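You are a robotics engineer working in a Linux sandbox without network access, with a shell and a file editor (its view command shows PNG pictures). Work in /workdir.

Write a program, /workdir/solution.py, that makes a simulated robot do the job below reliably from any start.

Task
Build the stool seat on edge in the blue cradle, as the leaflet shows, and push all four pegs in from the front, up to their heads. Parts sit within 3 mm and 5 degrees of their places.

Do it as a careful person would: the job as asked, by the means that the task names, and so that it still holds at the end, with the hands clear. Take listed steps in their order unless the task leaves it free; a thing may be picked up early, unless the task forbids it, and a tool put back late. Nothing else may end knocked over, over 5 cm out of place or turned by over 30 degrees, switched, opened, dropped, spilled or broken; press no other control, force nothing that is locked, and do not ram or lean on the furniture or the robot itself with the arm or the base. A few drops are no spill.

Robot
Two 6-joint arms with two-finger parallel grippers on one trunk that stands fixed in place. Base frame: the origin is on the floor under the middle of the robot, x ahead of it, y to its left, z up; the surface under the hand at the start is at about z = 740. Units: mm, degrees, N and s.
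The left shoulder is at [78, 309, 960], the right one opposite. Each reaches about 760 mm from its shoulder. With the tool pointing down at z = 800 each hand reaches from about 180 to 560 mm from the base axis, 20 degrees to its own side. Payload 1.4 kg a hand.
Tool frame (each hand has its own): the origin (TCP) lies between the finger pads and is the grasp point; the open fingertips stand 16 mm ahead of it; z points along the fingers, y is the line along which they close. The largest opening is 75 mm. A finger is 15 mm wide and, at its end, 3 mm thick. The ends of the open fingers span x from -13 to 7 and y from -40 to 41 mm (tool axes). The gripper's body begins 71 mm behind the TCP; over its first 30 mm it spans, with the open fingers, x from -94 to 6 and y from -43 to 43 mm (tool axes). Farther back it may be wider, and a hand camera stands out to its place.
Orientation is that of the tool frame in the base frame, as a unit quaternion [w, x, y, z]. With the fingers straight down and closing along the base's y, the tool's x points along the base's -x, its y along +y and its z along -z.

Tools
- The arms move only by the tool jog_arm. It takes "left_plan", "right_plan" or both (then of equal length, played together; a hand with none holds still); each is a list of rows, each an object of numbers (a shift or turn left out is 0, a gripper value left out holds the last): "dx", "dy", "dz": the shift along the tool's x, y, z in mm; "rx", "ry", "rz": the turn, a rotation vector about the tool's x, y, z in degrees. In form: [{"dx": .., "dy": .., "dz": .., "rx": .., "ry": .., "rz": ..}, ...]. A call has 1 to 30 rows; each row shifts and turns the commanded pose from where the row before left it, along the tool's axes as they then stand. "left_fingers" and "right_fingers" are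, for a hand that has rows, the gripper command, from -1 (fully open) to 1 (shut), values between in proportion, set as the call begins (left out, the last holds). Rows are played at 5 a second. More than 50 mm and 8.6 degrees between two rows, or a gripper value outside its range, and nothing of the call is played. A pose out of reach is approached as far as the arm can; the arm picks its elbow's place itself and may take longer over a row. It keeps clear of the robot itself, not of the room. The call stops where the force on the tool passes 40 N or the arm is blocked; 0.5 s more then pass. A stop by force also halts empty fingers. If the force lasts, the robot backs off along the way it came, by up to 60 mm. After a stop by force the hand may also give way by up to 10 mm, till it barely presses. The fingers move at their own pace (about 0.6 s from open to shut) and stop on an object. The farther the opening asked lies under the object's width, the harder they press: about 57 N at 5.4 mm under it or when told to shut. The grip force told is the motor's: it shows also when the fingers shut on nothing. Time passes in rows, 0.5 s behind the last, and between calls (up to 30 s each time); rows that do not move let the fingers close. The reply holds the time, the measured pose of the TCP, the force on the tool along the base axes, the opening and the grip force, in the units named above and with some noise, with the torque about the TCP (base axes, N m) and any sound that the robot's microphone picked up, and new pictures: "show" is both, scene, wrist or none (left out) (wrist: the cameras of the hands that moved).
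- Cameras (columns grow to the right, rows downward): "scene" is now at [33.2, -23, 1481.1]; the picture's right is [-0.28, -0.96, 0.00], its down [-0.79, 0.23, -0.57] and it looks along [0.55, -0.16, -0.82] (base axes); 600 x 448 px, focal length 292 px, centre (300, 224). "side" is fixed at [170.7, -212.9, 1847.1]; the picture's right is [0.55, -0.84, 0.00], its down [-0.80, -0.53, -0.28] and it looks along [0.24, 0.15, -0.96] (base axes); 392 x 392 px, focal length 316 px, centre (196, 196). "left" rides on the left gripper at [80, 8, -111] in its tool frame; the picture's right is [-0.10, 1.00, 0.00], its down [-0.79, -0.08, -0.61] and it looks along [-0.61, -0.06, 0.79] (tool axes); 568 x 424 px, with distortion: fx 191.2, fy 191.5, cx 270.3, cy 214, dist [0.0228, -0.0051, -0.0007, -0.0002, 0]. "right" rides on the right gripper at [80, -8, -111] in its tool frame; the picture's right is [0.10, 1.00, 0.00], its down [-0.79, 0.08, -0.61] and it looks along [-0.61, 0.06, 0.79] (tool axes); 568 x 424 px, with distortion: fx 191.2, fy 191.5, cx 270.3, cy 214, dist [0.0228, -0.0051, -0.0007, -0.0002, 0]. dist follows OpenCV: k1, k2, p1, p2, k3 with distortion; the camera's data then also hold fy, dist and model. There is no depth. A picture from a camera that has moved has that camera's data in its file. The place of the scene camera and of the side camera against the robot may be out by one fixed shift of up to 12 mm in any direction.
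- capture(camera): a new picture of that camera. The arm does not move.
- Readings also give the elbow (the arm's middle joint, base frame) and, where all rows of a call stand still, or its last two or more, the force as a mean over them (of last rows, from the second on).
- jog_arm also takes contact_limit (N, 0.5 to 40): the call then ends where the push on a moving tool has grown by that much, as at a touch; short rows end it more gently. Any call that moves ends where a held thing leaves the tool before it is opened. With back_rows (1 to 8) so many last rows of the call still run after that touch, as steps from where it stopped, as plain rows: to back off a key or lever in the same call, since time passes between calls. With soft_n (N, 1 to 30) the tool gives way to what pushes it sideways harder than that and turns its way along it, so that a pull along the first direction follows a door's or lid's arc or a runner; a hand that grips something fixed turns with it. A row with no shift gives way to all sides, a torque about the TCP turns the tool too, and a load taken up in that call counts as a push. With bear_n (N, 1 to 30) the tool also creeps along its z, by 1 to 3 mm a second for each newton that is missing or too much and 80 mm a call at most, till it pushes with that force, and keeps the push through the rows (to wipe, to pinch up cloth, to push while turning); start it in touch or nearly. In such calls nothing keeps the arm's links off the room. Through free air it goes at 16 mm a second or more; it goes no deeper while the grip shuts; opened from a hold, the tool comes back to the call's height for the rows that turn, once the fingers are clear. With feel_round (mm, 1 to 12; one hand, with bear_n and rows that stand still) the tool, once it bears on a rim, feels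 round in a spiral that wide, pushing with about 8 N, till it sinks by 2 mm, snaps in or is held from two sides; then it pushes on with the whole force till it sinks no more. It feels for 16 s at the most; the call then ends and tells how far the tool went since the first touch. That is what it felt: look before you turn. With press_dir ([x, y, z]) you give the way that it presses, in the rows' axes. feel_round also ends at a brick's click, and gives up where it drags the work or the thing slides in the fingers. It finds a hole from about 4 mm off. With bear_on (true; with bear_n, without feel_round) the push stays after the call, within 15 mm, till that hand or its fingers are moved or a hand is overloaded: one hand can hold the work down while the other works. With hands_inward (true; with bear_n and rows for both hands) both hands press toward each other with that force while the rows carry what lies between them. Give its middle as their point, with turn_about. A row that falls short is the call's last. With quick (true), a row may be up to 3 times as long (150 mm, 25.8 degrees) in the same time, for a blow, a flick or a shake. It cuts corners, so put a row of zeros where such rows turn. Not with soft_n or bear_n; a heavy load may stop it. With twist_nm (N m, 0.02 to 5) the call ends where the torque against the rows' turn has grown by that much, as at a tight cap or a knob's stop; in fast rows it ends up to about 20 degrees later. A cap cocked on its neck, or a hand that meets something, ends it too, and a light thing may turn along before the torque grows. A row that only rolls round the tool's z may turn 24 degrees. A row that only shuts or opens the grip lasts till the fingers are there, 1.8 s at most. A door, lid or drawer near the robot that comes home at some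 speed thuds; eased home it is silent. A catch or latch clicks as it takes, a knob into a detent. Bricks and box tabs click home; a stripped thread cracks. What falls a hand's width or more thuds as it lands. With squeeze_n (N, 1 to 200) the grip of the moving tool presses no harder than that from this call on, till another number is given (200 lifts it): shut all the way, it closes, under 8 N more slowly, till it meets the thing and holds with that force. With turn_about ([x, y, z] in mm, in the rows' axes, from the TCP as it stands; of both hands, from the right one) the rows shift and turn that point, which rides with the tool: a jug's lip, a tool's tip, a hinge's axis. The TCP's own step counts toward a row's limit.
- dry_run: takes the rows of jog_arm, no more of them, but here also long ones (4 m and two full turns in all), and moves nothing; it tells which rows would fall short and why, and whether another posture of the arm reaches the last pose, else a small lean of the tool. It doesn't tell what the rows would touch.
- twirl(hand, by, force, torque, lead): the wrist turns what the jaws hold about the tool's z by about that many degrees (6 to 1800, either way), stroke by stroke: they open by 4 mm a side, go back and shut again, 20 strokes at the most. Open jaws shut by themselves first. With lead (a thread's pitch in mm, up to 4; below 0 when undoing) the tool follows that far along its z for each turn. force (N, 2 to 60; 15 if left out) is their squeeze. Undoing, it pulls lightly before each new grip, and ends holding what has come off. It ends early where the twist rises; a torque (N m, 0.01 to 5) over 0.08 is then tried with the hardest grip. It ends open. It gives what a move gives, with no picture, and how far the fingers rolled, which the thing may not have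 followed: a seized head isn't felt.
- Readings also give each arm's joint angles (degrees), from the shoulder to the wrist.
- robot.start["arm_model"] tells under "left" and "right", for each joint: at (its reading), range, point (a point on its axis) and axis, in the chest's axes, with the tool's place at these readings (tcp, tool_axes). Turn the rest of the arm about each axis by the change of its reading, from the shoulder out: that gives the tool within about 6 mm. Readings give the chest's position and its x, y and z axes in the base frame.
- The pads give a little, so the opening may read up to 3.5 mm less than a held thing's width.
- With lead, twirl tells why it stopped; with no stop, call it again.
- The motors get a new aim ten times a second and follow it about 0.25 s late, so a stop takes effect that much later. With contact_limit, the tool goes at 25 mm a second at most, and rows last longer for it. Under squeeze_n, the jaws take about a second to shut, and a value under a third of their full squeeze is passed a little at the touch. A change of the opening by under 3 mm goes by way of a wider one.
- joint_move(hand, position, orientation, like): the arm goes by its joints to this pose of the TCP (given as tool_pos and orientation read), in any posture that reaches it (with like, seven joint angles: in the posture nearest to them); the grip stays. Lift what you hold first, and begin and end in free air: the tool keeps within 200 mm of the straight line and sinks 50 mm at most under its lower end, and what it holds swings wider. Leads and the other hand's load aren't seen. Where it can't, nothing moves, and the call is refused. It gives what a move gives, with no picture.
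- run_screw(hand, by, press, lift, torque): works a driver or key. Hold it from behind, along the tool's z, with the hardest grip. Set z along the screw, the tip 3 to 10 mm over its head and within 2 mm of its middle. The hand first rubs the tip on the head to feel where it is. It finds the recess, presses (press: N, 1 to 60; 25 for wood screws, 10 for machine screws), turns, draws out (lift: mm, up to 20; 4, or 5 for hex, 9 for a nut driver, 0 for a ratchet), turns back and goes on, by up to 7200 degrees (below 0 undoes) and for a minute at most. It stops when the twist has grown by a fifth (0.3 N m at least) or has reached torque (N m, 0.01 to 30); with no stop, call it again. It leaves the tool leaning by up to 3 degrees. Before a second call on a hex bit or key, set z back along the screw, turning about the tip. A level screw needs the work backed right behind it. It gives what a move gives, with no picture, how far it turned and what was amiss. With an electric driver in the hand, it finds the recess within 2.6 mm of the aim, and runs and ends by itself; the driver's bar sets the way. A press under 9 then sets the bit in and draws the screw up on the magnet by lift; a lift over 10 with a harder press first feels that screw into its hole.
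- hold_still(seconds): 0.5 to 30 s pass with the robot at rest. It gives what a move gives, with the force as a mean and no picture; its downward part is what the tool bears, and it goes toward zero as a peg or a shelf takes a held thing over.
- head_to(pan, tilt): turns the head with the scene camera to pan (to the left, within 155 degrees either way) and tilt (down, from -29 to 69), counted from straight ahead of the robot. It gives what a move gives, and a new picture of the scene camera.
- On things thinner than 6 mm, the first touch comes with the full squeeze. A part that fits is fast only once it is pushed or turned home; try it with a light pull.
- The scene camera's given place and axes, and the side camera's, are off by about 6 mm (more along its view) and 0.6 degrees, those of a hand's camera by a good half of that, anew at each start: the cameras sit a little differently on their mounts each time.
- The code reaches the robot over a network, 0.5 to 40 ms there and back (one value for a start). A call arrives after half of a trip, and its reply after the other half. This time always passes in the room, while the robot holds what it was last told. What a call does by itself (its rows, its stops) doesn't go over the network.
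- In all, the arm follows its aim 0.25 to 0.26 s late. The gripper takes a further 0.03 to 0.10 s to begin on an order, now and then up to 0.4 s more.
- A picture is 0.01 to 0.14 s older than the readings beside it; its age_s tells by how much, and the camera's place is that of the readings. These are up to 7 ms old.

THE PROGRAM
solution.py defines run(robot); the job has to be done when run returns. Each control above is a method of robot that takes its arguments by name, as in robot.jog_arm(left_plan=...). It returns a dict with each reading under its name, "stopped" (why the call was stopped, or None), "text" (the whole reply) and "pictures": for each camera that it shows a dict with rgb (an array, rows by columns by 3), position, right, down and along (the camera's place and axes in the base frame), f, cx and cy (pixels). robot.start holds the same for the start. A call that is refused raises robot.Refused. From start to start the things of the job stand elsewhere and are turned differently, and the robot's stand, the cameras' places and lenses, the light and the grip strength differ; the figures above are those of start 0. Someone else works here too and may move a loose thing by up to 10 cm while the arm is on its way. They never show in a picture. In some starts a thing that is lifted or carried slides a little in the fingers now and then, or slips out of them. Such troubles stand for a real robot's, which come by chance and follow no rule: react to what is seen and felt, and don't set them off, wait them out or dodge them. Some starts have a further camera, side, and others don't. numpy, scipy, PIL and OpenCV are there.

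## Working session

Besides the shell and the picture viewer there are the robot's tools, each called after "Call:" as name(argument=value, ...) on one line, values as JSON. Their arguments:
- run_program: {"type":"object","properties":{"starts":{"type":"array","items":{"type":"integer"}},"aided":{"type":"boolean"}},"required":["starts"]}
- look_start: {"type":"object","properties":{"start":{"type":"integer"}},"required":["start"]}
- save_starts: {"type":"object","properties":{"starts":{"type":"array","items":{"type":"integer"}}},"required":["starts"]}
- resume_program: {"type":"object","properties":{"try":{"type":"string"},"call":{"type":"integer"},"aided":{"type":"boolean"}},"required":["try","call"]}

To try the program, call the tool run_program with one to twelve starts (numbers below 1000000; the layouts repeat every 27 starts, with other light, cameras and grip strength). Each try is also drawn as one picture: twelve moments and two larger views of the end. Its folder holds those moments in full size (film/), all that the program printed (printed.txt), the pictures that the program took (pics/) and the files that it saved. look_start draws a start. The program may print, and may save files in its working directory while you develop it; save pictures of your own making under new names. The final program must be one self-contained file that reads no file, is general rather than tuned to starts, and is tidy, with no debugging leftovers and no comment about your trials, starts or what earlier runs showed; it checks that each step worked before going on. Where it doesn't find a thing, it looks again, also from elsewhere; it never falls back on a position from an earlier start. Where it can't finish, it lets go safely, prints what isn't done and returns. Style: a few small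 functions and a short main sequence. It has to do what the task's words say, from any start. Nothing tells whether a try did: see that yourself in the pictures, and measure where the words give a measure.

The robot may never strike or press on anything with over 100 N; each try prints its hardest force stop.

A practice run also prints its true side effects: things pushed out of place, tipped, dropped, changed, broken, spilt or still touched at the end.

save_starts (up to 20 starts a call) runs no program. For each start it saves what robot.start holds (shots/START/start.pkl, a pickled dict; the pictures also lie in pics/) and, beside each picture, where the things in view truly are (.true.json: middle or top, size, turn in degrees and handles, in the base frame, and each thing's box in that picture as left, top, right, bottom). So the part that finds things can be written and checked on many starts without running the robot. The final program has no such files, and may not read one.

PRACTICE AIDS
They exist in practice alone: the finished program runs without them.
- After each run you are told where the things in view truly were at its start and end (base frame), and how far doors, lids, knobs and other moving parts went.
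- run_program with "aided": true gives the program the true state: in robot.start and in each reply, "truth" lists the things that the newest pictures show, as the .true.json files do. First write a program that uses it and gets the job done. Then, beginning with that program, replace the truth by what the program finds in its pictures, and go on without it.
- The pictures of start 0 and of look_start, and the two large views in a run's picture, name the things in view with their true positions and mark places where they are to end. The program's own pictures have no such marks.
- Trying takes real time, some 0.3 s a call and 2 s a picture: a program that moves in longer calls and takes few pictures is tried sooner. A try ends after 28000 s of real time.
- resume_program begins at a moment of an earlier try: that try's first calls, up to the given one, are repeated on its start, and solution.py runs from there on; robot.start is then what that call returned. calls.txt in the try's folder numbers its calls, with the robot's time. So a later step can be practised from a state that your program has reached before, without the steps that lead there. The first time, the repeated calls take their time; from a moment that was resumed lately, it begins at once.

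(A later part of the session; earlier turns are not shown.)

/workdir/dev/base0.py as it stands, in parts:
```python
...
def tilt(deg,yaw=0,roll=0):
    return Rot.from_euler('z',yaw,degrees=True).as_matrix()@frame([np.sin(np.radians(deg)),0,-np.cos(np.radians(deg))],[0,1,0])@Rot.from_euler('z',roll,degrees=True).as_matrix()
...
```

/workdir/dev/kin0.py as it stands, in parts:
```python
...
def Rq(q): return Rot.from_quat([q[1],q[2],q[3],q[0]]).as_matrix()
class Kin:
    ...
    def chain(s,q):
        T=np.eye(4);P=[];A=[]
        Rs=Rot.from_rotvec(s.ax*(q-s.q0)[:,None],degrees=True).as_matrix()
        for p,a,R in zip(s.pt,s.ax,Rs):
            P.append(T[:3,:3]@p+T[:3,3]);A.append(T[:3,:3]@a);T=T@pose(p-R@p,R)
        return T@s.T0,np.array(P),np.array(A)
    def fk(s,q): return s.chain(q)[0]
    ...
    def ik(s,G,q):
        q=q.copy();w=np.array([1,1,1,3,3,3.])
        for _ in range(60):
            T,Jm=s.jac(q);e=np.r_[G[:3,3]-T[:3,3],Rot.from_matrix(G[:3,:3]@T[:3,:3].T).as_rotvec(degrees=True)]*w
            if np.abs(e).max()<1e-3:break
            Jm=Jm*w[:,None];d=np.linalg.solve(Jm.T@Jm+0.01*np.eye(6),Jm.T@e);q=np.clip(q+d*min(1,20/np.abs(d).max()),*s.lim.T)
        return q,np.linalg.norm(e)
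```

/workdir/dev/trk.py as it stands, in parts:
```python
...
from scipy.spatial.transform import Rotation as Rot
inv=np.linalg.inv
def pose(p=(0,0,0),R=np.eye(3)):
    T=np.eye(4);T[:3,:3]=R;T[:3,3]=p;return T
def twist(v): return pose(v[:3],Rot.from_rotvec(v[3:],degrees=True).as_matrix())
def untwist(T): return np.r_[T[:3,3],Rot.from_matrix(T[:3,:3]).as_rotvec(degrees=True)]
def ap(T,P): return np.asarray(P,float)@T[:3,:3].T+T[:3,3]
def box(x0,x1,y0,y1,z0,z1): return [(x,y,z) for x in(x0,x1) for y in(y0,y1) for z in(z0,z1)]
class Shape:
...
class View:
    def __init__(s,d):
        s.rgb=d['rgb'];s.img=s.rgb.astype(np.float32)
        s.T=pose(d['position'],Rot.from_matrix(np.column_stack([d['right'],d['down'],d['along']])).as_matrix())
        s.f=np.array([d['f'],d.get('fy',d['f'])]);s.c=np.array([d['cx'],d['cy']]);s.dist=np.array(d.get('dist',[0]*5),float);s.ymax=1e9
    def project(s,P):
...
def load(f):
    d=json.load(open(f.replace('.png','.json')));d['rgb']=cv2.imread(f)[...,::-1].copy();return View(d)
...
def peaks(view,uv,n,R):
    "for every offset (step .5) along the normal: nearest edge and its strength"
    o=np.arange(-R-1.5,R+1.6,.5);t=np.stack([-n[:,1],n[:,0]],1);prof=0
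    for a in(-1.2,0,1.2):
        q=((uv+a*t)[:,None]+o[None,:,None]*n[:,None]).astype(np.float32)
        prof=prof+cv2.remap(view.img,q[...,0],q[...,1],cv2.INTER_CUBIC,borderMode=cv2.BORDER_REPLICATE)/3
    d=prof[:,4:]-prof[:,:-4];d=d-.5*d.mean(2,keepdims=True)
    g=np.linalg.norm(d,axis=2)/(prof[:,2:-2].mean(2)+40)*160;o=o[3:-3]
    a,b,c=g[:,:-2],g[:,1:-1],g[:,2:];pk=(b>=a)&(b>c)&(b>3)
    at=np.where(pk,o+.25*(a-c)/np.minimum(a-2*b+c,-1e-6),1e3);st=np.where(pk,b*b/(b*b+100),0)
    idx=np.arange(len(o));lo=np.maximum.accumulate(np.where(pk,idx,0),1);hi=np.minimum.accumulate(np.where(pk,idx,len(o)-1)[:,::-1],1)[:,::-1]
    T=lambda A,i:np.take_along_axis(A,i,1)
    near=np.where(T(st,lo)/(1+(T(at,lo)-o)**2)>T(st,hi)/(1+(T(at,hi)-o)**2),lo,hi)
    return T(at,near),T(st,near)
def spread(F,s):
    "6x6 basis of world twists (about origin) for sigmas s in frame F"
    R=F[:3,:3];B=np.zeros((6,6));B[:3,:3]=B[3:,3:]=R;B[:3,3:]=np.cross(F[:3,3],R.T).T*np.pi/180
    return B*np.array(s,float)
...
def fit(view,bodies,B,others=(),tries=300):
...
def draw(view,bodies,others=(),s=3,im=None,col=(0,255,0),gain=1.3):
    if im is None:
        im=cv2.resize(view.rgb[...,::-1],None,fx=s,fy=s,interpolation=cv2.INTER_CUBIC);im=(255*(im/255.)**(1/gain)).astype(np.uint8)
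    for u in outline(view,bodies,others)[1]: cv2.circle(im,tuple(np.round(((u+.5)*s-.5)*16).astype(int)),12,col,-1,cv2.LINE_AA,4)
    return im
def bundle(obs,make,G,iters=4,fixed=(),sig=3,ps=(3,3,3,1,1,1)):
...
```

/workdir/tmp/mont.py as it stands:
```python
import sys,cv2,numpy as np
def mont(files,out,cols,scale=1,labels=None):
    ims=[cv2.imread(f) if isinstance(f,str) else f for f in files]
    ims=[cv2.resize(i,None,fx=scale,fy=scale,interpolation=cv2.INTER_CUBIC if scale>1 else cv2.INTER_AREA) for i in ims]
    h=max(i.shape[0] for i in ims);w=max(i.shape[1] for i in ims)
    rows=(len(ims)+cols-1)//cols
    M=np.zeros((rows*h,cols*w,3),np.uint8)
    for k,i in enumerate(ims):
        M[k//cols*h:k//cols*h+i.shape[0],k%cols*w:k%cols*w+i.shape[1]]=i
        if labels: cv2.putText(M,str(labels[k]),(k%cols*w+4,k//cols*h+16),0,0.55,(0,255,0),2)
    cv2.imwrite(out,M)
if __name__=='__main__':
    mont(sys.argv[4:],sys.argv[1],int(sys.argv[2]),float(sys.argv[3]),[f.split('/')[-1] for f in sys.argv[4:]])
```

```bash
cd /workdir; cat > tmp/cal.py <<'E'
import sys,pickle; sys.path[:0]=['dev','tmp']
from trk import *
from kin0 import Kin
from scipy.optimize import least_squares
np.set_printoptions(suppress=True,precision=2,linewidth=170)
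obs=pickle.load(open('tmp/obs6.pkl','rb'));st=pickle.load(open('shots/9/start.pkl','rb'))
for h in('right','left'):
    K=Kin(st,h);O=[o for o in obs if o['hand']==h and o['q']>.5];O=O[:31:3]+O[31:] if h=='right' else O
    def model(x,o,use):
        T,P,A=K.chain(o['qm']);X=inv(T)@o['cam']
        cs=[(P[1]+P[2])/2,(P[2]+P[3])/2,P[4],ap(T,[-40,0,-90])];ms=[1.2,1.,.4,.9]
        tau=np.array([sum(m*np.cross(c-P[j],[0,0,-9.81e-3])@A[j] for k,(c,m) in enumerate(zip(cs,ms)) if k>=[0,0,1,2,3,3][j]) for j in range(6)])
        sg=np.clip((o['qc']-o['qm'])/np.array([.45,1.8,1,1.5,1.05,.9]),-1,1)
        dq=x[:6]+use[0]*x[12:18]*tau+use[1]*x[18:24]*sg+use[2]*x[24:30]*np.tanh(tau/.1)
        return K.fk(o['qm']+dq)@X@twist(x[6:12]),tau,sg
    for use in((0,0,0),(0,1,0),(1,0,0),(1,1,0),(1,1,1)):
        f=lambda x:np.r_[np.concatenate([untwist(inv(model(x,o,use)[0])@o['T'])*[1,1,1,3,3,3] for o in O]),x[:6]/2,x[6:9]/3,x[9:12]/.4,x[12:]/2]
        s=least_squares(f,np.zeros(30),loss='soft_l1');r=s.fun[:6*len(O)].reshape(-1,6)/[1,1,1,3,3,3]
        print(h,use,'rms',r.std(0));print('   ',s.x[:6],s.x[6:12],*[s.x[12+6*i:18+6*i] for i in range(3) if use[i]])
    if h=='right':
      for o,e in list(zip(O,r))[11:]: print(e,*model(s.x,o,use)[1:],o['q'].round(2))
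E
python3 tmp/cal.py
```

```text
right (0, 0, 0) rms [1.8  1.37 1.33 0.43 0.31 0.28]
    [ 0.4   0.37  0.56 -1.16  1.3   1.22] [ 0.13  1.82 -0.36 -0.4   0.54  0.46]
right (0, 1, 0) rms [1.47 1.2  0.86 0.34 0.16 0.22]
    [ 0.36  0.59  0.28 -1.02  1.29  1.25] [ 0.21  2.08 -1.09 -0.44  0.59  0.49] [-0.23 -0.11  0.04 -0.23 -0.28 -0.21]
right (1, 0, 0) rms [1.69 1.43 1.33 0.41 0.29 0.27]
    [ 0.41  0.16  1.27 -1.62  1.37  1.25] [ 0.08  0.45  0.11 -0.53  0.56  0.49] [ 0.    0.02 -0.21  1.03  0.68 -0.04]
right (1, 1, 0) rms [1.39 1.17 0.84 0.35 0.16 0.24]
    [ 0.35 -0.35  0.02 -1.37  1.29  1.27] [ 0.35  1.23 -0.83 -0.43  0.63  0.47] [ 0.    0.08  0.03  0.53 -0.15 -0.16] [-0.23 -0.13  0.04 -0.22 -0.28 -0.2 ]
right (1, 1, 1) rms [1.37 1.17 0.85 0.35 0.15 0.25]
    [ 0.35 -0.19  0.04 -0.73  1.29  1.27] [ 0.37  1.22 -0.9  -0.37  0.64  0.47] [ 0.    0.08  0.03  0.55  0.86 -0.06] [-0.23 -0.14  0.04 -0.22 -0.28 -0.21] [-0.   -0.19  0.04 -0.73 -0.22 -0.64]
[-0.26  1.84 -0.08  0.42 -0.05  0.21] [ 0.   11.65  4.98  0.54  0.08 -0.  ] [-0.29  0.85 -1.    1.   -1.   -1.  ] 0.69
[-0.73  1.77 -0.66 -0.11  0.08  0.22] [0.   9.39 5.13 1.22 0.15 0.01] [ 1. -1.  1. -1. -1. -1.] 0.66
[-4.88  1.72  0.62  0.08  0.17  0.71] [ 0.   11.26  5.05  0.65  0.15  0.  ] [-0.47  0.84 -0.62  1.    0.79  1.  ] 0.55
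[-1.9  -1.16 -2.1  -0.36  0.2   0.01] [ 0.   10.77  4.95  0.58  0.06 -0.  ] [ 0.35 -1.    1.   -1.    1.    1.  ] 0.69
[ 0.77  0.82 -1.38 -0.36  0.   -0.37] [ 0.    8.85  5.28  1.28  0.12 -0.  ] [-0.55 -0.96  0.86 -1.   -0.95  1.  ] 0.69
[-0.42 -1.29 -1.28  0.07  0.14 -0.13] [0.   9.35 5.18 1.23 0.01 0.  ] [ 0.83  0.73 -1.    1.    1.   -0.95] 0.67
[-1.36  1.54  1.47 -0.85  0.01  0.26] [ 0.   10.78  5.41  0.95 -0.01  0.  ] [ 0.33  1.   -1.    1.    0.78  1.  ] 0.72
[ 0.46  0.4   1.46  0.21 -0.12 -0.16] [ 0.    9.18  5.02  1.15 -0.2  -0.  ] [-1.   -1.    0.6  -0.93  0.92  1.  ] 0.63
[-0.49  0.76  0.03  0.15  0.04  0.83] [ 0.   10.14  5.21  0.77  0.08  0.01] [ 0.3  1.  -1.   1.  -1.  -1. ] 0.69
[-2.77 -0.82  1.89  0.28  0.31  0.24] [ 0.    8.83  5.01  1.08 -0.2   0.01] [-1.   -0.96  0.71 -0.87  1.    1.  ] 0.67
[-2.2   1.14  0.53  1.09  0.24 -0.08] [ 0.    9.01  5.1   1.08 -0.12 -0.  ] [-0.9   0.85 -1.    1.   -1.    1.  ] 0.61
[ 0.89  0.21  0.21 -0.11  0.03  0.05] [ 0.   11.27  5.15  0.7   0.01 -0.  ] [ 0.59  0.92 -1.    1.   -1.   -1.  ] 0.69
[ 0.97 -0.14 -0.6   0.04 -0.08 -0.02] [ 0.   10.8   5.28  0.89  0.02 -0.01] [-1. -1.  1. -1. -1.  1.] 0.7
[-0.22  3.04  0.31  0.18 -0.05 -0.12] [ 0.   10.76  5.36  0.96  0.02 -0.  ] [-0.66 -1.    0.71 -0.88 -0.53 -1.  ] 0.67
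[-1.21  1.16  1.33  0.7   0.15 -0.2 ] [ 0.    9.69  5.15  0.99 -0.32 -0.  ] [ 0.36 -0.6   0.17  0.22  1.    1.  ] 0.65
[ 1.2   1.32 -0.27 -0.29 -0.2  -0.24] [ 0.   11.3   5.36  1.06  0.28 -0.01] [-0.72  1.   -1.    1.   -1.   -1.  ] 0.57
left (0, 0, 0) rms [1.83 1.88 0.78 0.4  0.24 0.29]
    [-0.56  0.9  -0.56  1.07  0.35 -0.45] [-1.24 -0.5  -1.5  -0.28 -0.03  0.05]
left (0, 1, 0) rms [1.52 1.4  0.67 0.25 0.2  0.25]
    [-0.58  1.13 -1.05  1.28  0.51 -0.44] [-1.58 -0.77 -2.49 -0.2  -0.19 -0.05] [-0.05 -0.05  0.18 -0.08 -0.06 -0.26]
left (1, 0, 0) rms [1.72 1.8  0.76 0.36 0.24 0.29]
    [-0.54  1.45  0.81  0.28  0.31 -0.42] [-0.89 -1.12 -1.44 -0.42  0.07  0.11] [-0.   -0.04 -0.32  1.07  0.44  0.17]
left (1, 1, 0) rms [1.4  1.34 0.71 0.26 0.19 0.25]
    [-0.57  1.41  0.23  0.79  0.44 -0.44] [-1.32 -0.96 -2.99 -0.26 -0.13 -0.02] [-0.   -0.01 -0.31  0.65 -0.11 -0.01] [-0.08 -0.05  0.18 -0.04 -0.1  -0.27]
left (1, 1, 1) rms [1.39 1.33 0.73 0.26 0.18 0.25]
    [-0.57  0.76  0.13  0.43  0.43 -0.44] [-1.32 -0.88 -3.16 -0.26 -0.13 -0.02] [ 0.   -0.01 -0.32  0.59  0.23 -0.01] [-0.09 -0.05  0.18 -0.04 -0.11 -0.27] [-0.    0.76  0.13  0.43 -0.11 -0.05]
```

```bash
cd /workdir; cat > dev/geo0.py <<'E'
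from trk import *
def rect(axis,v,a0,a1,b0,b1):
    q=[(a0,b0),(a1,b0),(a1,b1),(a0,b1)];n=np.zeros(3);n[axis]=np.sign(v)
    return [tuple(np.insert(np.array(p,float),axis,v)) for p in q],n
def rail(G,like=None):
    g=type('',(),G)
    return Shape([box(-g.rw,g.rw,-g.rl,g.rl,-g.rh,g.rh)],[rect(2,s*g.rh,-g.mw,g.mw,y-g.ml,y+g.ml) for s in(-1,1) for y in(-g.my,0,g.my)]+[rect(0,s*g.rw,y-g.hw,y+g.hw,g.hz-g.hh,g.hz+g.hh) for s in(-1,1) for y in(-g.my,g.my)],2,like)
RG=dict(rw=12,rl=115,rh=15,mw=4.5,ml=15,my=70,hw=3.5,hh=3.5,hz=0)
def slat(G,like=None):
    g=type('',(),G)
    ten=lambda s:[(a*x,b*y,s*z) for a in(-1,1) for b in(-1,1) for x,y,z in((g.tt,g.tw,g.sh),(g.tt,g.tw,g.tz),(g.tt-g.cx,g.tw-g.cy,g.L))]
    return Shape([box(-g.st,g.st,-g.sw,g.sw,-g.sh,g.sh),ten(1),ten(-1)],[rect(0,s*g.tt,-g.hw,g.hw,z-g.hh,z+g.hh) for s in(-1,1) for z in(-g.hz,g.hz)],1.5,like)
SG=dict(st=7,sw=27,sh=80,tt=4,tw=14.5,tz=104,L=109,cx=1.5,cy=1.5,hw=3.5,hh=3.5,hz=95)
def peg(G,like=None):
    g=type('',(),G)
    return Shape([box(-g.L,g.hx,-g.hw,g.hw,-g.hw,g.hw),[(x,a*w,b*w) for a in(-1,1) for b in(-1,1) for x,w in((g.hx,g.sw),(g.tx,g.sw),(g.L,g.sw-g.c))]],[],1.,like)
PG=dict(L=22.5,hx=0,hw=7,sw=3,tx=19,c=1)
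def yaw(a): return Rot.from_euler('z',a,degrees=True).as_matrix()
E
cat > tmp/ba3.py <<'E'
import sys,pickle,time; sys.path[:0]=['dev','tmp']
from geo0 import *
from mont import mont
np.set_printoptions(suppress=True,precision=2,linewidth=170)
def gather(sh,items,others=lambda T:[]):
    obs=[]
    for f,T,oth in items:
        v=load(f);v.ymax=182
        M,q,n=fit(v,[(sh,T)]+oth,spread(v.T,(5,5,5,1.5,1.5,1.5)))
        obs.append(dict(view=v,T=M@T,q=q,others=[(s,M@t) for s,t in oth]));print(f[-13:-4],round(q,2),round(n),end='; ')
    print();return obs
d5='runs/005_start9/pics/';d4='runs/004_start9/pics/'
R=rail(RG);R1=pose((507,-342,764),yaw(90));R2=pose((507,-410,764),yaw(90))
o=gather(R,[(d5+f'{i:03}_right.png',R1,[(R,R2)]) for i in(13,14,15,17,18)]+[(d4+f'{i:03}_right.png',R1,[(R,R2)]) for i in(11,13,14)]+[(d5+f'{i:03}_right.png',R2,[(R,R1)]) for i in(17,18)]+[(d4+f'{i:03}_right.png',R2,[(R,R1)]) for i in(11,13,14)])
G=bundle([x for x in o if x['q']>.4],rail,RG,8,fixed=('rl',));R=rail(G)
ims=[draw(x['view'],[(R,x['T'])],x['others'],s=4)[100:700,700:1600] for x in (o[2],o[4])]
S=slat(SG);Ss=[pose(p,yaw(-5)) for p in((460,286,859),(540,279,859),(619,273,859))]
sock=Shape([box(-17,17,-27,27,-110,-81)])
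it=lambda f,k:(f,Ss[k],[(S,Ss[j]) for j in range(3) if j!=k])
o=gather(S,[it(d5+f'{i:03}_left.png',0) for i in(21,22,24,25)]+[it(d5+'024_left.png',1),it(d5+'024_left.png',2),it(d4+'017_left.png',0),it(d4+'015_left.png',0)])
for x in o: x['others']+=[(sock,x['T'])]
G=bundle([x for x in o if x['q']>.3],slat,SG,8,fixed=('sw','L'));S=slat(G)
ims+=[draw(x['view'],[(S,x['T'])],x['others'],s=4,gain=.8)[100:700,700:1600] for x in (o[3],o[2])]
P=peg(PG);Ps=[pose(p,yaw(0)) for p in((458,-272,756),(558,-272,756))]
o=gather(P,[(d5+f'{i:03}_right.png',Ps[0],[(P,Ps[1]),(R,R1)]) for i in(14,15,17,18)]+[(d5+f'{i:03}_right.png',Ps[1],[(R,R1)]) for i in(14,17,7)]+[(d4+'014_right.png',Ps[0],[(R,R1)])])
for x in o:
    M,q,n=fit(x['view'],[(P,x['T'])],spread(x['T'],(3,3,1,.5,.5,2)));x['T']=M@x['T'];print(round(q,2),end=' ')
G=bundle([x for x in o if x['q']>.3],peg,PG,8,fixed=('L',),ps=(2,2,2,.3,.3,.3));P=peg(G)
ims+=[draw(x['view'],[(P,x['T'])],x['others'],s=4,gain=1.8)[0:600,1200:2100] for x in (o[1],o[2])]
mont(ims,'tmp/m.png',2)
E
time python3 tmp/ba3.py
```

```text
013_right 0.56 433; 014_right 0.74 216; 015_right 0.57 313; 017_right 0.51 418; 018_right 0.57 360; 011_right 0.58 297; 013_right 0.66 126; 014_right 0.5 251; 017_right 0.55 402; 018_right 0.57 360; 011_right 0.59 297; 013_right 0.66 126; 014_right 0.5 250; 
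0.622 0.725 0.747 0.758 0.767 0.772 0.773 0.774 
 rw=12.38, rh=14.96, mw=3.78, ml=14.66, my=72.05, hw=3.18, hh=2.97, hz=0.21
/021_left 0.52 266; /022_left 0.57 262; /024_left 0.44 595; /025_left 0.49 250; /024_left 0.44 595; /024_left 0.44 595; /017_left 0.6 137; /015_left 0.52 155; 
0.537 0.565 0.577 0.584 0.589 0.591 0.592 0.594 
 st=7.22, sh=78.83, tt=3.74, tw=15.09, tz=105.70(±0.4), cx=1.25, cy=1.64(±0.2), hw=3.51, hh=3.44, hz=94.90
014_right 0.61 381; 015_right 0.46 472; 017_right 0.62 300; 018_right 0.78 212; 014_right 0.66 293; 017_right 0.71 191; 007_right 0.66 253; 014_right 0.61 164; 
0.54 0.43 0.6 0.5 0.44 0.51 0.5 0.53 0.512 0.531 0.538 0.544 0.555 0.568 0.573 0.581 
 hx=-0.60(±0.4), hw=6.89, sw=3.17, tx=19.86(±0.7), c=1.57(±0.6)
real	0m5.928s
user	0m7.430s
sys	0m0.500s
```

View /workdir/tmp/m.png

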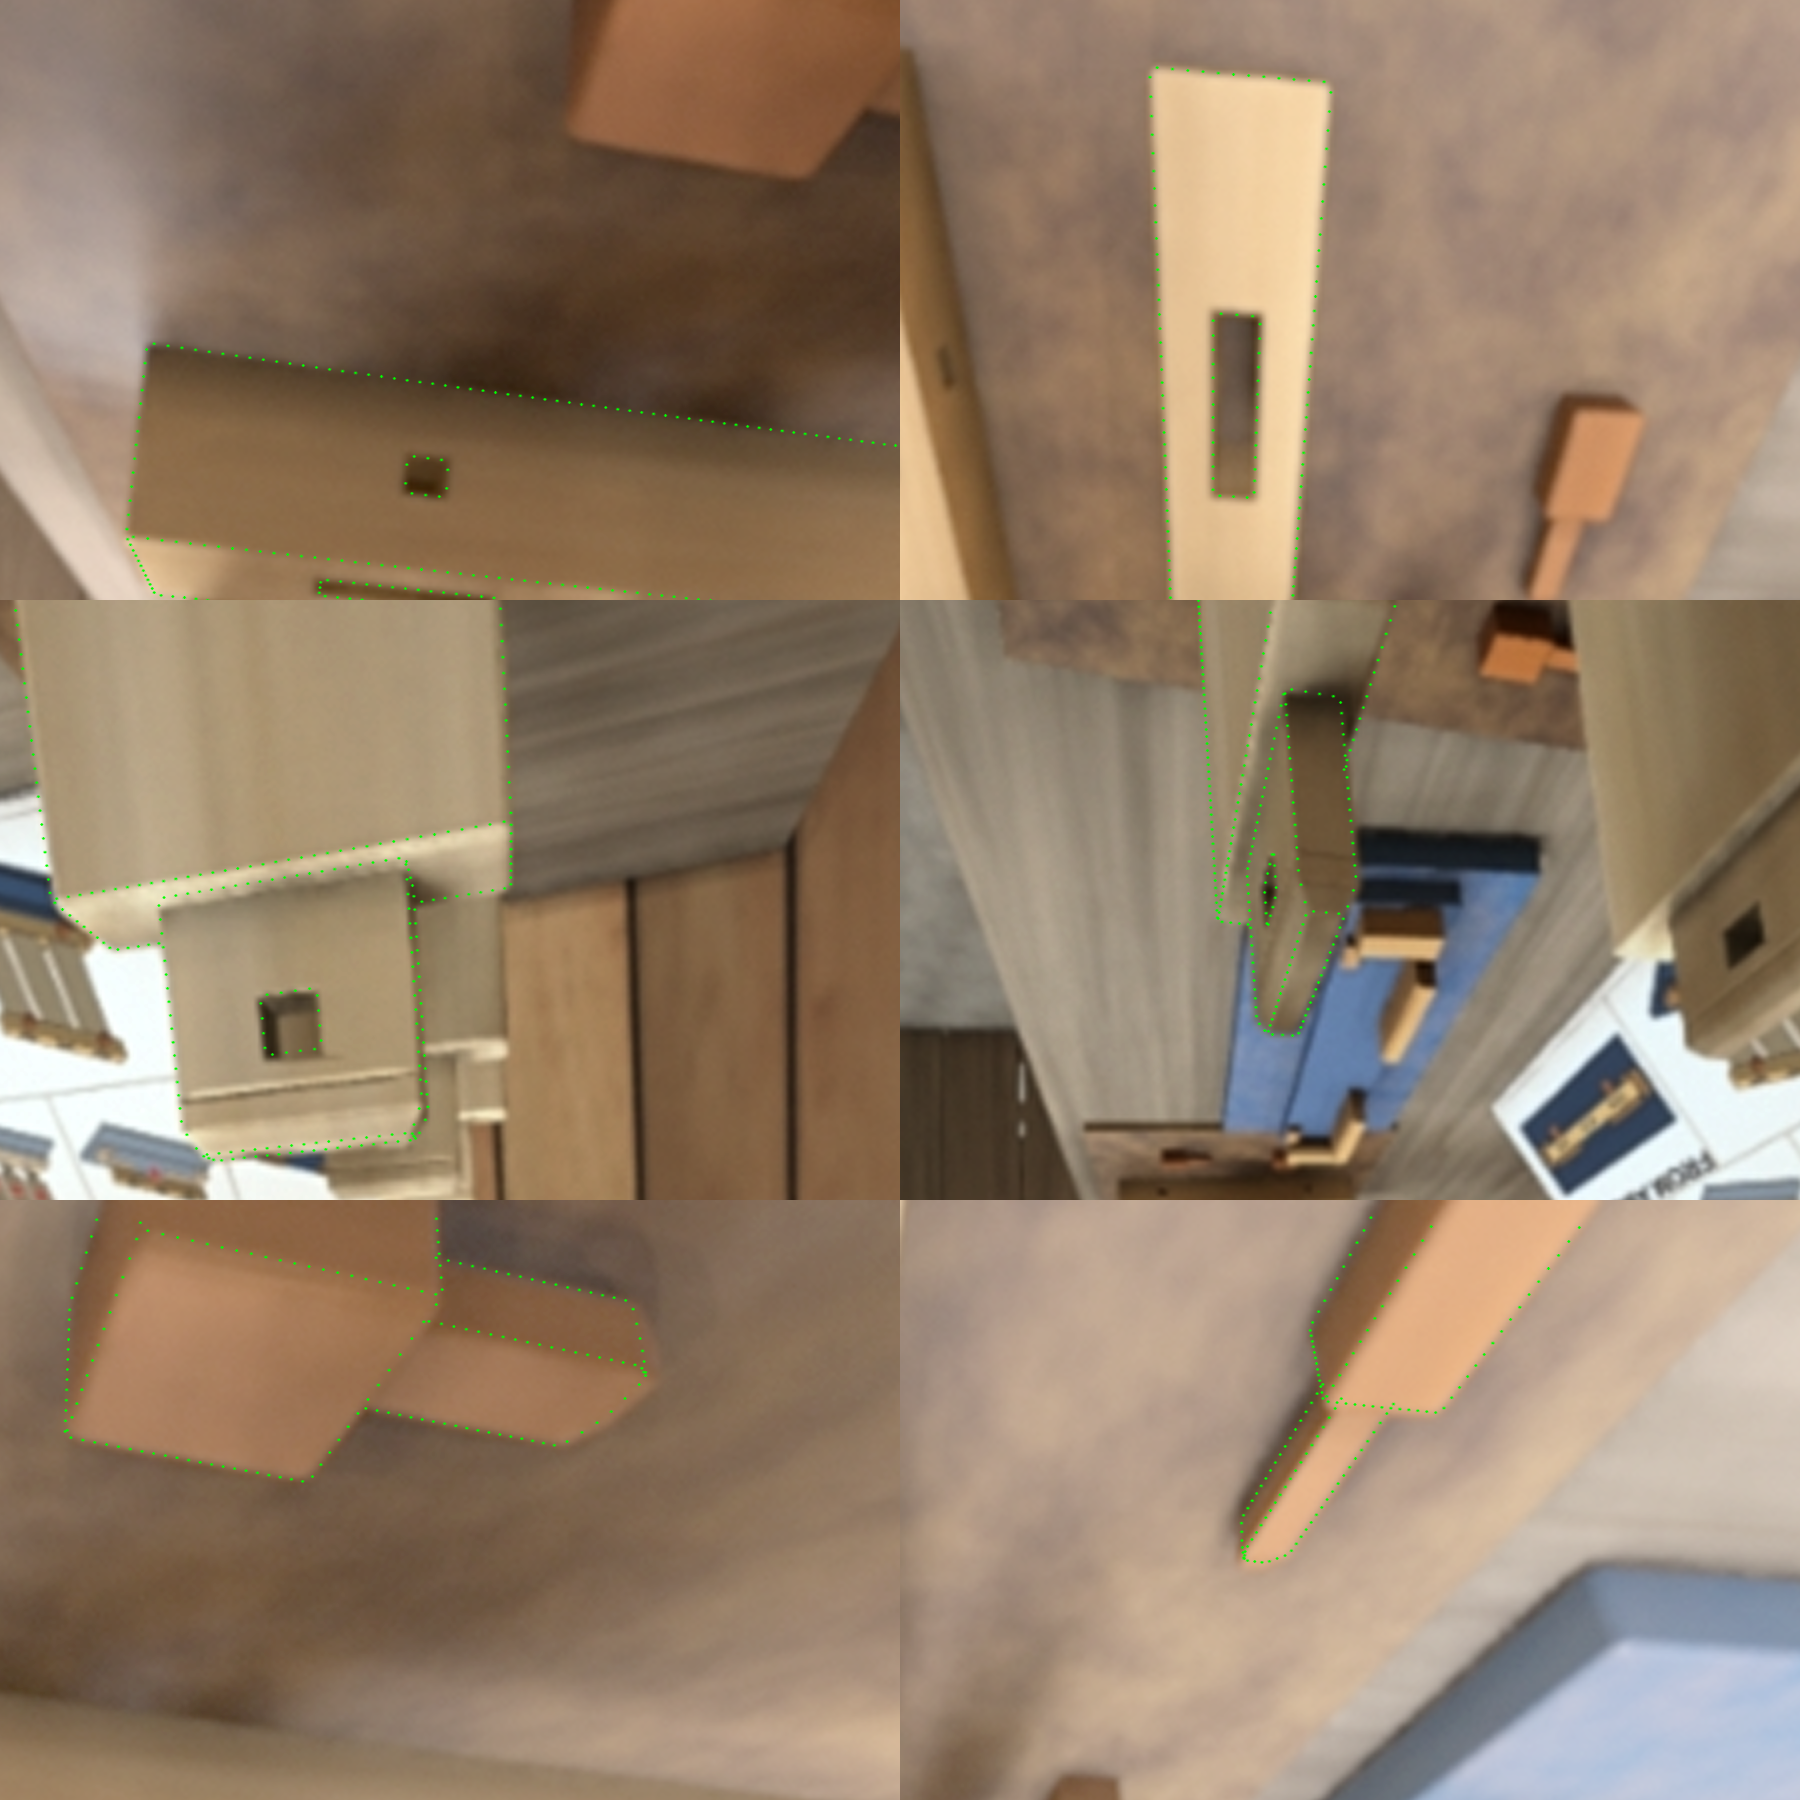

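```bash
cd /workdir; python3 - <<'E'
import re
s=open('dev/trk.py').read()
s=s.replace("s.img=s.rgb.astype(np.float32)","s.img=(s.rgb.astype(np.float32)/255)**GAMMA")
s=s.replace("inv=np.linalg.inv","import os\ninv=np.linalg.inv;GAMMA=float(os.environ.get('GAMMA',2.2));HALF=float(os.environ.get('HALF',0))")
s=s.replace("s.c=np.array([d['cx'],d['cy']])","s.c=np.array([d['cx'],d['cy']])-HALF")
s=s.replace("""    d=prof[:,4:]-prof[:,:-4];d=d-.5*d.mean(2,keepdims=True)
    g=np.linalg.norm(d,axis=2)/(prof[:,2:-2].mean(2)+40)*160;o=o[3:-3]
    a,b,c=g[:,:-2],g[:,1:-1],g[:,2:];pk=(b>=a)&(b>c)&(b>3)
    at=np.where(pk,o+.25*(a-c)/np.minimum(a-2*b+c,-1e-6),1e3);st=np.where(pk,b*b/(b*b+100),0)""",
"""    d=prof[:,4:]-prof[:,:-4];d=d-.5*d.mean(2,keepdims=True)
    g=np.linalg.norm(d,axis=2);o=o[3:-3]
    a,b,c=g[:,:-2],g[:,1:-1],g[:,2:];k=b/(prof[:,3:-3].mean(2)+.05)*130*2.2/GAMMA/2;pk=(b>=a)&(b>c)&(k>3)
    at=np.where(pk,o+.25*(a-c)/np.minimum(a-2*b+c,-1e-9),1e3);st=np.where(pk,k*k/(k*k+100),0)""")
open('dev/trk.py','w').write(s)
E
for g in 1 2.2 3; do echo GAMMA $g; GAMMA=$g python3 tmp/ba3.py | grep -B1 = | cut -c1-200 | sed 's/.*\(0\.[0-9]* \)$/\1/'; done; echo half; HALF=0.5 python3 tmp/ba3.py | grep -B1 = | sed 's/.*\(0\.[0-9]* \)$/\1/'
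```

```text
GAMMA 1
0.805 
 rw=12.17, rh=15.01, mw=4.17, ml=15.09, my=71.92, hw=3.53(±0.2), hh=3.15, hz=0.22
--
0.633 
 st=7.40, sh=78.41, tt=4.04, tw=15.12, tz=105.79(±0.3), cx=1.70, cy=1.66, hw=3.64, hh=3.64, hz=95.02
--
0.693 
 hx=-0.91(±0.2), hw=6.78, sw=3.06, tx=19.45(±0.3), c=1.50(±0.2)
GAMMA 2.2
0.782 
 rw=12.07, rh=15.09, mw=4.45, ml=15.41, my=72.08, hw=3.48, hh=3.31, hz=0.32
--
0.628 
 st=7.43, sh=78.46, tt=4.10, tw=15.18, tz=105.90(±0.3), cx=1.82, cy=1.59, hw=3.74, hh=3.76, hz=95.11
--
0.657 
 hx=-1.20, hw=6.63, sw=2.98, tx=19.55(±0.3), c=1.23(±0.2)
GAMMA 3
0.76 
 rw=11.96, rh=15.15, mw=4.56, ml=15.55, my=72.10, hw=3.57, hh=3.39, hz=0.40
--
0.628 
 st=7.42, sh=78.49, tt=4.12, tw=15.22, tz=105.94(±0.3), cx=1.85, cy=1.52(±0.2), hw=3.79, hh=3.83, hz=95.18
--
0.573 
 hx=-1.14, hw=6.62, sw=2.96, tx=19.43(±0.3), c=1.11(±0.2)
half
0.792 
 rw=12.06, rh=15.09, mw=4.45, ml=15.40, my=72.09, hw=3.48, hh=3.31, hz=0.33
--
0.627 
 st=7.40, sh=78.45, tt=4.09, tw=15.17, tz=105.88(±0.3), cx=1.80, cy=1.57, hw=3.73, hh=3.76, hz=95.12
--
0.655 
 hx=-1.24, hw=6.65, sw=2.99, tx=19.52(±0.3), c=1.29(±0.2)
```

```bash
cd /workdir; sed -i "s/os.environ.get('GAMMA',2.2)/os.environ.get('GAMMA',1)/" dev/trk.py
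cat > dev/base2.py <<'E'
import sys,pickle; sys.path.insert(0,'/workdir/dev')
from kin0 import *
from base0 import tilt,frame
np.set_printoptions(suppress=True,precision=2,linewidth=170)
inv=np.linalg.inv
LOG=[]
D=np.array([.45,1.8,1,1.5,1.05,.9])
class A2:
    def __init__(s,robot,h):
        s.r=robot;s.h=h;s.K=Kin(robot.start,h);s.read(robot.start);s.qc=s.q.copy()
    def read(s,o):
        s.q=s.K.ik(pose(o[s.h+'_tool_pos'],Rq(o[s.h+'_orientation'])),np.array(o[s.h+'_joint angles'])[J])[0]
    def play(s,qs,**k):
        rows=[];T=s.K.fk(s.qc)
        for q in qs:
            N=s.K.fk(q);d=inv(T)@N;T=N
            rows.append(dict(zip(('dx','dy','dz','rx','ry','rz'),np.r_[d[:3,3],Rot.from_matrix(d[:3,:3]).as_rotvec(degrees=True)].tolist())))
        o=s.r.jog_arm(**{s.h+'_plan':rows},**k);s.qc=qs[-1].copy();s.read(o)
        bad=[x for x in o if 'reach' in x]
        if o['stopped'] or bad: print('!!',o['stopped'],bad)
        o.update(hand=s.h,q=s.q,qc=s.qc);LOG.append(o);return o
    def goq(s,q,**k):
        A,B=s.K.fk(s.qc),s.K.fk(q)
        n=int(max(np.linalg.norm(A[:3,3]-B[:3,3])/30,np.abs(q-s.qc).max()/5,np.degrees(Rot.from_matrix(A[:3,:3].T@B[:3,:3]).magnitude())/6))+1
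        return s.play([s.qc+(q-s.qc)*(i+1)/n for i in range(n)]+[q],**k)
    def gop(s,p,R,**k):
        q,e=s.K.ik(pose(p,R),s.qc)
        if e>.1: print('unreachable',p,e)
        return s.goq(q,**k)
def save(): pickle.dump(LOG,open('log.pkl','wb'))
E
cat > solution.py <<'E'
import sys; sys.path.insert(0,'/workdir/dev')
from base2 import *
def run(robot):
    R=A2(robot,'right');rng=np.random.default_rng(1)
    R.gop([400,-200,960],tilt(40));R.gop([510,-70,900],tilt(55));q0=R.qc.copy()
    sg=np.array([1,1,-1,1,1,1.])
    for B,n in((1.,1),(1.,4),(.6,2),(2.,4)):
        E=[]
        for i in range(12):
            t=q0+rng.uniform(-.3,.3,6)
            R.play([t-sg*(B+D)]*3+[t+sg*(D-B*.9)]+[t+sg*(D-B*(1-(j+1)/n)) for j in range(n)]+[t+sg*D]);E.append((R.q-t)*sg)
        print('approach',B,n,np.mean(E,0),np.std(E,0))
    for A in(0,.3,.6,.9,1.2):
        E=[]
        for i in range(12):
            s=sg*(1 if i%4<2 else -1);a=R.q.copy();c=a+[0,0,-.3,0,0,0]
            R.play([c,c+s*(D+A),c,c]);E.append((R.q-a)*s)
        print('pulse',A,np.mean(E,0),np.std(E,0))
    R.goq(q0-sg*3);E=[]
    for d in np.arange(0,3.01,.1):
        R.play([q0+sg*(d+D)]);E.append((R.q-q0)*sg-d)
    print(np.array(E).T)
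    save()
E
```

```text
(no output)
```

Call:
run_program(starts=[9,8])

```text
start 9: the program ran to its end; ended at 208 s after 142 calls; force stops 0; side effects: none; picture: runs/008_start9/film.png
truly, at the start (base frame, mm): seat slat middle [460.0, 286.0, 859.0], turned -95.0 degrees; seat slat middle [540.0, 279.0, 859.0], turned -95.0 degrees; seat slat middle [619.0, 273.0, 859.0], turned -95.0 degrees; mortised rail middle [507.0, -342.0, 764.0], turned 0.0 degrees; square peg middle [481.0, 174.0, 756.0], turned -95.0 degrees; square peg middle [458.0, -272.0, 756.0], turned -90.0 degrees; mortised rail middle [507.0, -410.0, 764.0], turned 0.0 degrees; square peg middle [580.0, 165.0, 756.0], turned -95.0 degrees; square peg middle [558.0, -272.0, 756.0], turned -90.0 degrees; parts board middle [507.0, -337.0, 744.0], turned -90.0 degrees; parts board middle [536.0, 235.0, 759.0], turned -95.0 degrees
truly, at the end (base frame, mm): seat slat middle [460.0, 286.0, 859.0], turned -95.0 degrees; seat slat middle [540.0, 279.0, 859.0], turned -95.0 degrees; seat slat middle [619.0, 273.0, 859.0], turned -95.0 degrees; mortised rail middle [507.0, -342.0, 764.0], turned 0.0 degrees; square peg middle [481.0, 174.0, 756.0], turned -95.0 degrees; square peg middle [458.0, -272.0, 756.0], turned -90.0 degrees; mortised rail middle [507.0, -410.0, 764.0], turned 0.0 degrees; square peg middle [580.0, 165.0, 756.0], turned -95.0 degrees; square peg middle [558.0, -272.0, 756.0], turned -90.0 degrees; seat cradle middle [557.0, -70.0, 770.0], turned -90.0 degrees; parts board middle [507.0, -337.0, 744.0], turned -90.0 degrees; seat leaflet middle [816.0, 10.0, 873.0], turned -92.0 degrees; parts board middle [536.0, 235.0, 759.0], turned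 -95.0 degrees
approach 1.0 1 [-0.04  0.53 -0.54 -0.23  0.04 -0.19] [0.17 0.31 0.35 0.24 0.15 0.12]
approach 1.0 4 [-0.11  0.35 -0.45 -0.06 -0.05 -0.06] [0.09 0.14 0.23 0.3  0.15 0.15]
approach 0.6 2 [-0.11  0.18 -0.68 -0.12 -0.02 -0.14] [0.12 0.14 0.2  0.22 0.15 0.13]
approach 2.0 4 [-0.06  0.2  -0.91 -0.41  0.08 -0.21] [0.15 0.12 0.21 0.24 0.22 0.21]
pulse 0 [-0.03 -0.01  0.02  0.01 -0.02 -0.01] [0.04 0.02 0.07 0.07 0.04 0.05]
pulse 0.3 [ 0.    0.03  0.06  0.05  0.01 -0.01] [0.07 0.05 0.09 0.08 0.11 0.06]
pulse 0.6 [0.03 0.05 0.12 0.15 0.11 0.06] [0.1  0.06 0.19 0.2  0.12 0.08]
pulse 0.9 [0.05 0.18 0.16 0.16 0.18 0.2 ] [0.1  0.2  0.24 0.25 0.12 0.1 ]
pulse 1.2 [0.16 0.26 0.33 0.26 0.27 0.25] [0.13 0.24 0.33 0.29 0.15 0.13]
[[ 0.24  0.19  0.08 -0.01 -0.1  -0.04 -0.16 -0.14 -0.17 -0.18 -0.27 -0.33 -0.23 -0.3  -0.26 -0.27 -0.13 -0.07 -0.13 -0.03 -0.13 -0.13 -0.16 -0.22 -0.3  -0.23 -0.17
  -0.19 -0.21 -0.07 -0.18]
 [-0.26 -0.15  0.07  0.07 -0.01  0.43  0.53  0.44  0.36  0.38  0.3   0.15  0.23  0.05  0.37  0.33  0.21  0.14  0.17  0.06  0.21  0.2   0.19  0.28  0.22  0.32  0.34
   0.21  0.15  0.08  0.23]
 [-1.12 -0.93 -0.89 -0.78 -0.88 -0.49 -0.35 -0.53 -0.59 -0.65 -0.73 -0.87 -0.74 -1.06 -0.61 -0.47 -0.67 -0.69 -0.79 -0.89 -0.87 -1.02 -1.14 -1.23 -1.13 -0.45 -0.33
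  -0.46 -0.54 -0.54 -0.71]
 [-0.93 -0.1  -0.08 -0.04 -0.15  0.04  0.29 -0.   -0.06 -0.11 -0.2  -0.38 -0.14 -0.61 -0.1   0.13 -0.12 -0.16 -0.32 -0.39 -0.31 -0.5  -0.59 -0.76 -0.75 -0.03  0.38
   0.23  0.1   0.13 -0.14]
 [-0.38  0.04 -0.06 -0.11 -0.2   0.05 -0.07  0.03 -0.02  0.02 -0.07 -0.22 -0.13 -0.3  -0.06  0.03  0.17  0.09  0.11  0.07 -0.04 -0.07 -0.21 -0.2  -0.27 -0.03  0.14
  -0.04  0.09  0.07  0.01]
 [-0.5  -0.04 -0.05 -0.04 -0.13 -0.13 -0.15 -0.12 -0.17 -0.21 -0.3  -0.36 -0.27 -0.51 -0.35 -0.27 -0.26 -0.2  -0.31 -0.22 -0.22 -0.24 -0.35 -0.42 -0.27 -0.15  0.04
  -0.08 -0.09  0.04 -0.05]]

start 8: the program ran to its end; ended at 211 s after 142 calls; force stops 0; side effects: none; picture: runs/008_start8/film.png
truly, at the start (base frame, mm): seat slat middle [452.0, 339.0, 859.0], turned -91.0 degrees; seat slat middle [532.0, 337.0, 859.0], turned -91.0 degrees; seat slat middle [612.0, 335.0, 859.0], turned -91.0 degrees; mortised rail middle [517.0, -303.0, 764.0], turned -3.0 degrees; square peg middle [479.0, 228.0, 756.0], turned -91.0 degrees; square peg middle [472.0, -230.0, 756.0], turned -93.0 degrees; mortised rail middle [470.0, -407.0, 763.0], turned 153.0 degrees; square peg middle [579.0, 226.0, 756.0], turned -91.0 degrees; square peg middle [572.0, -236.0, 756.0], turned -93.0 degrees; parts board middle [518.0, -298.0, 744.0], turned -93.0 degrees; parts board middle [530.0, 292.0, 759.0], turned -91.0 degrees
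truly, at the end (base frame, mm): seat slat middle [452.0, 339.0, 859.0], turned -91.0 degrees; seat slat middle [532.0, 337.0, 859.0], turned -91.0 degrees; seat slat middle [612.0, 335.0, 859.0], turned -91.0 degrees; mortised rail middle [517.0, -303.0, 764.0], turned -3.0 degrees; square peg middle [479.0, 228.0, 756.0], turned -91.0 degrees; square peg middle [472.0, -230.0, 756.0], turned -93.0 degrees; mortised rail middle [470.0, -407.0, 763.0], turned 153.0 degrees; square peg middle [579.0, 226.0, 756.0], turned -91.0 degrees; square peg middle [572.0, -236.0, 756.0], turned -93.0 degrees; seat cradle middle [507.0, -20.0, 770.0], turned -90.0 degrees; parts board middle [518.0, -298.0, 744.0], turned -93.0 degrees; seat leaflet middle [792.0, -58.0, 873.0], turned -87.0 degrees; parts board middle [530.0, 292.0, 759.0], turned -91.0 degrees
approach 1.0 1 [ 0.24  0.47 -0.55  0.2  -0.11 -0.05] [0.08 0.11 0.17 0.2  0.18 0.12]
approach 1.0 4 [ 0.08  0.32 -0.73 -0.02 -0.18 -0.03] [0.05 0.1  0.22 0.26 0.14 0.11]
approach 0.6 2 [ 0.04  0.29 -0.63  0.28 -0.2  -0.02] [0.05 0.09 0.23 0.3  0.1  0.15]
approach 2.0 4 [ 0.06  0.23 -0.83  0.07 -0.12 -0.07] [0.08 0.07 0.18 0.29 0.16 0.12]
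pulse 0 [-0.02 -0.01 -0.04 -0.04 -0.02 -0.01] [0.05 0.02 0.07 0.07 0.04 0.03]
pulse 0.3 [-0.01 -0.02 -0.04  0.    0.01  0.03] [0.06 0.05 0.07 0.09 0.09 0.1 ]
pulse 0.6 [ 0.05  0.   -0.02  0.09  0.03  0.08] [0.09 0.03 0.05 0.1  0.09 0.12]
pulse 0.9 [0.15 0.04 0.05 0.23 0.1  0.22] [0.07 0.06 0.11 0.17 0.08 0.09]
pulse 1.2 [0.33 0.21 0.3  0.45 0.26 0.35] [0.09 0.15 0.21 0.21 0.12 0.13]
[[ 0.38  0.39  0.32  0.27  0.18  0.09  0.02 -0.01 -0.07 -0.1   0.06 -0.05 -0.12 -0.05 -0.05 -0.14 -0.02 -0.12 -0.11 -0.17 -0.18 -0.17 -0.21  0.07  0.02 -0.01 -0.1
  -0.06 -0.03 -0.1  -0.09]
 [ 0.16  0.2   0.08 -0.01 -0.03 -0.07 -0.16  0.1  -0.01 -0.09  0.11  0.02 -0.01 -0.1   0.04 -0.06 -0.15  0.1   0.16  0.13  0.09  0.09 -0.    0.15  0.25  0.16  0.09
   0.13  0.09 -0.    0.01]
 [-0.54 -0.64 -0.76 -0.8  -0.89 -0.92 -1.05 -0.28 -0.41 -0.58 -0.47 -0.53 -0.78 -0.72 -0.66 -0.73 -0.92 -0.53 -0.45 -0.51 -0.49 -0.63 -0.69 -0.41 -0.28 -0.37 -0.4
  -0.48 -0.48 -0.62 -0.89]
 [-0.02  0.35  0.23  0.21  0.16  0.07 -0.15  0.84  0.66  0.42  0.59  0.51  0.21  0.29  0.24  0.17 -0.04  0.6   0.73  0.61  0.61  0.41  0.37  0.8   0.83  0.67  0.65
   0.63  0.63  0.39  0.02]
 [-0.52  0.08 -0.09 -0.1  -0.23 -0.33 -0.32 -0.23 -0.33 -0.29 -0.02 -0.13 -0.2  -0.23 -0.34 -0.43 -0.29 -0.33 -0.41 -0.48 -0.52 -0.54 -0.59  0.1   0.18 -0.02 -0.07
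  -0.01 -0.02 -0.05 -0.12]
 [-0.59 -0.1  -0.14 -0.09 -0.13 -0.23 -0.24 -0.18 -0.13 -0.12 -0.15 -0.26 -0.33 -0.16 -0.24 -0.34 -0.21 -0.28 -0.22 -0.28 -0.32 -0.33 -0.38  0.05  0.08 -0.06 -0.03
   0.01  0.01 -0.11 -0.24]]
```

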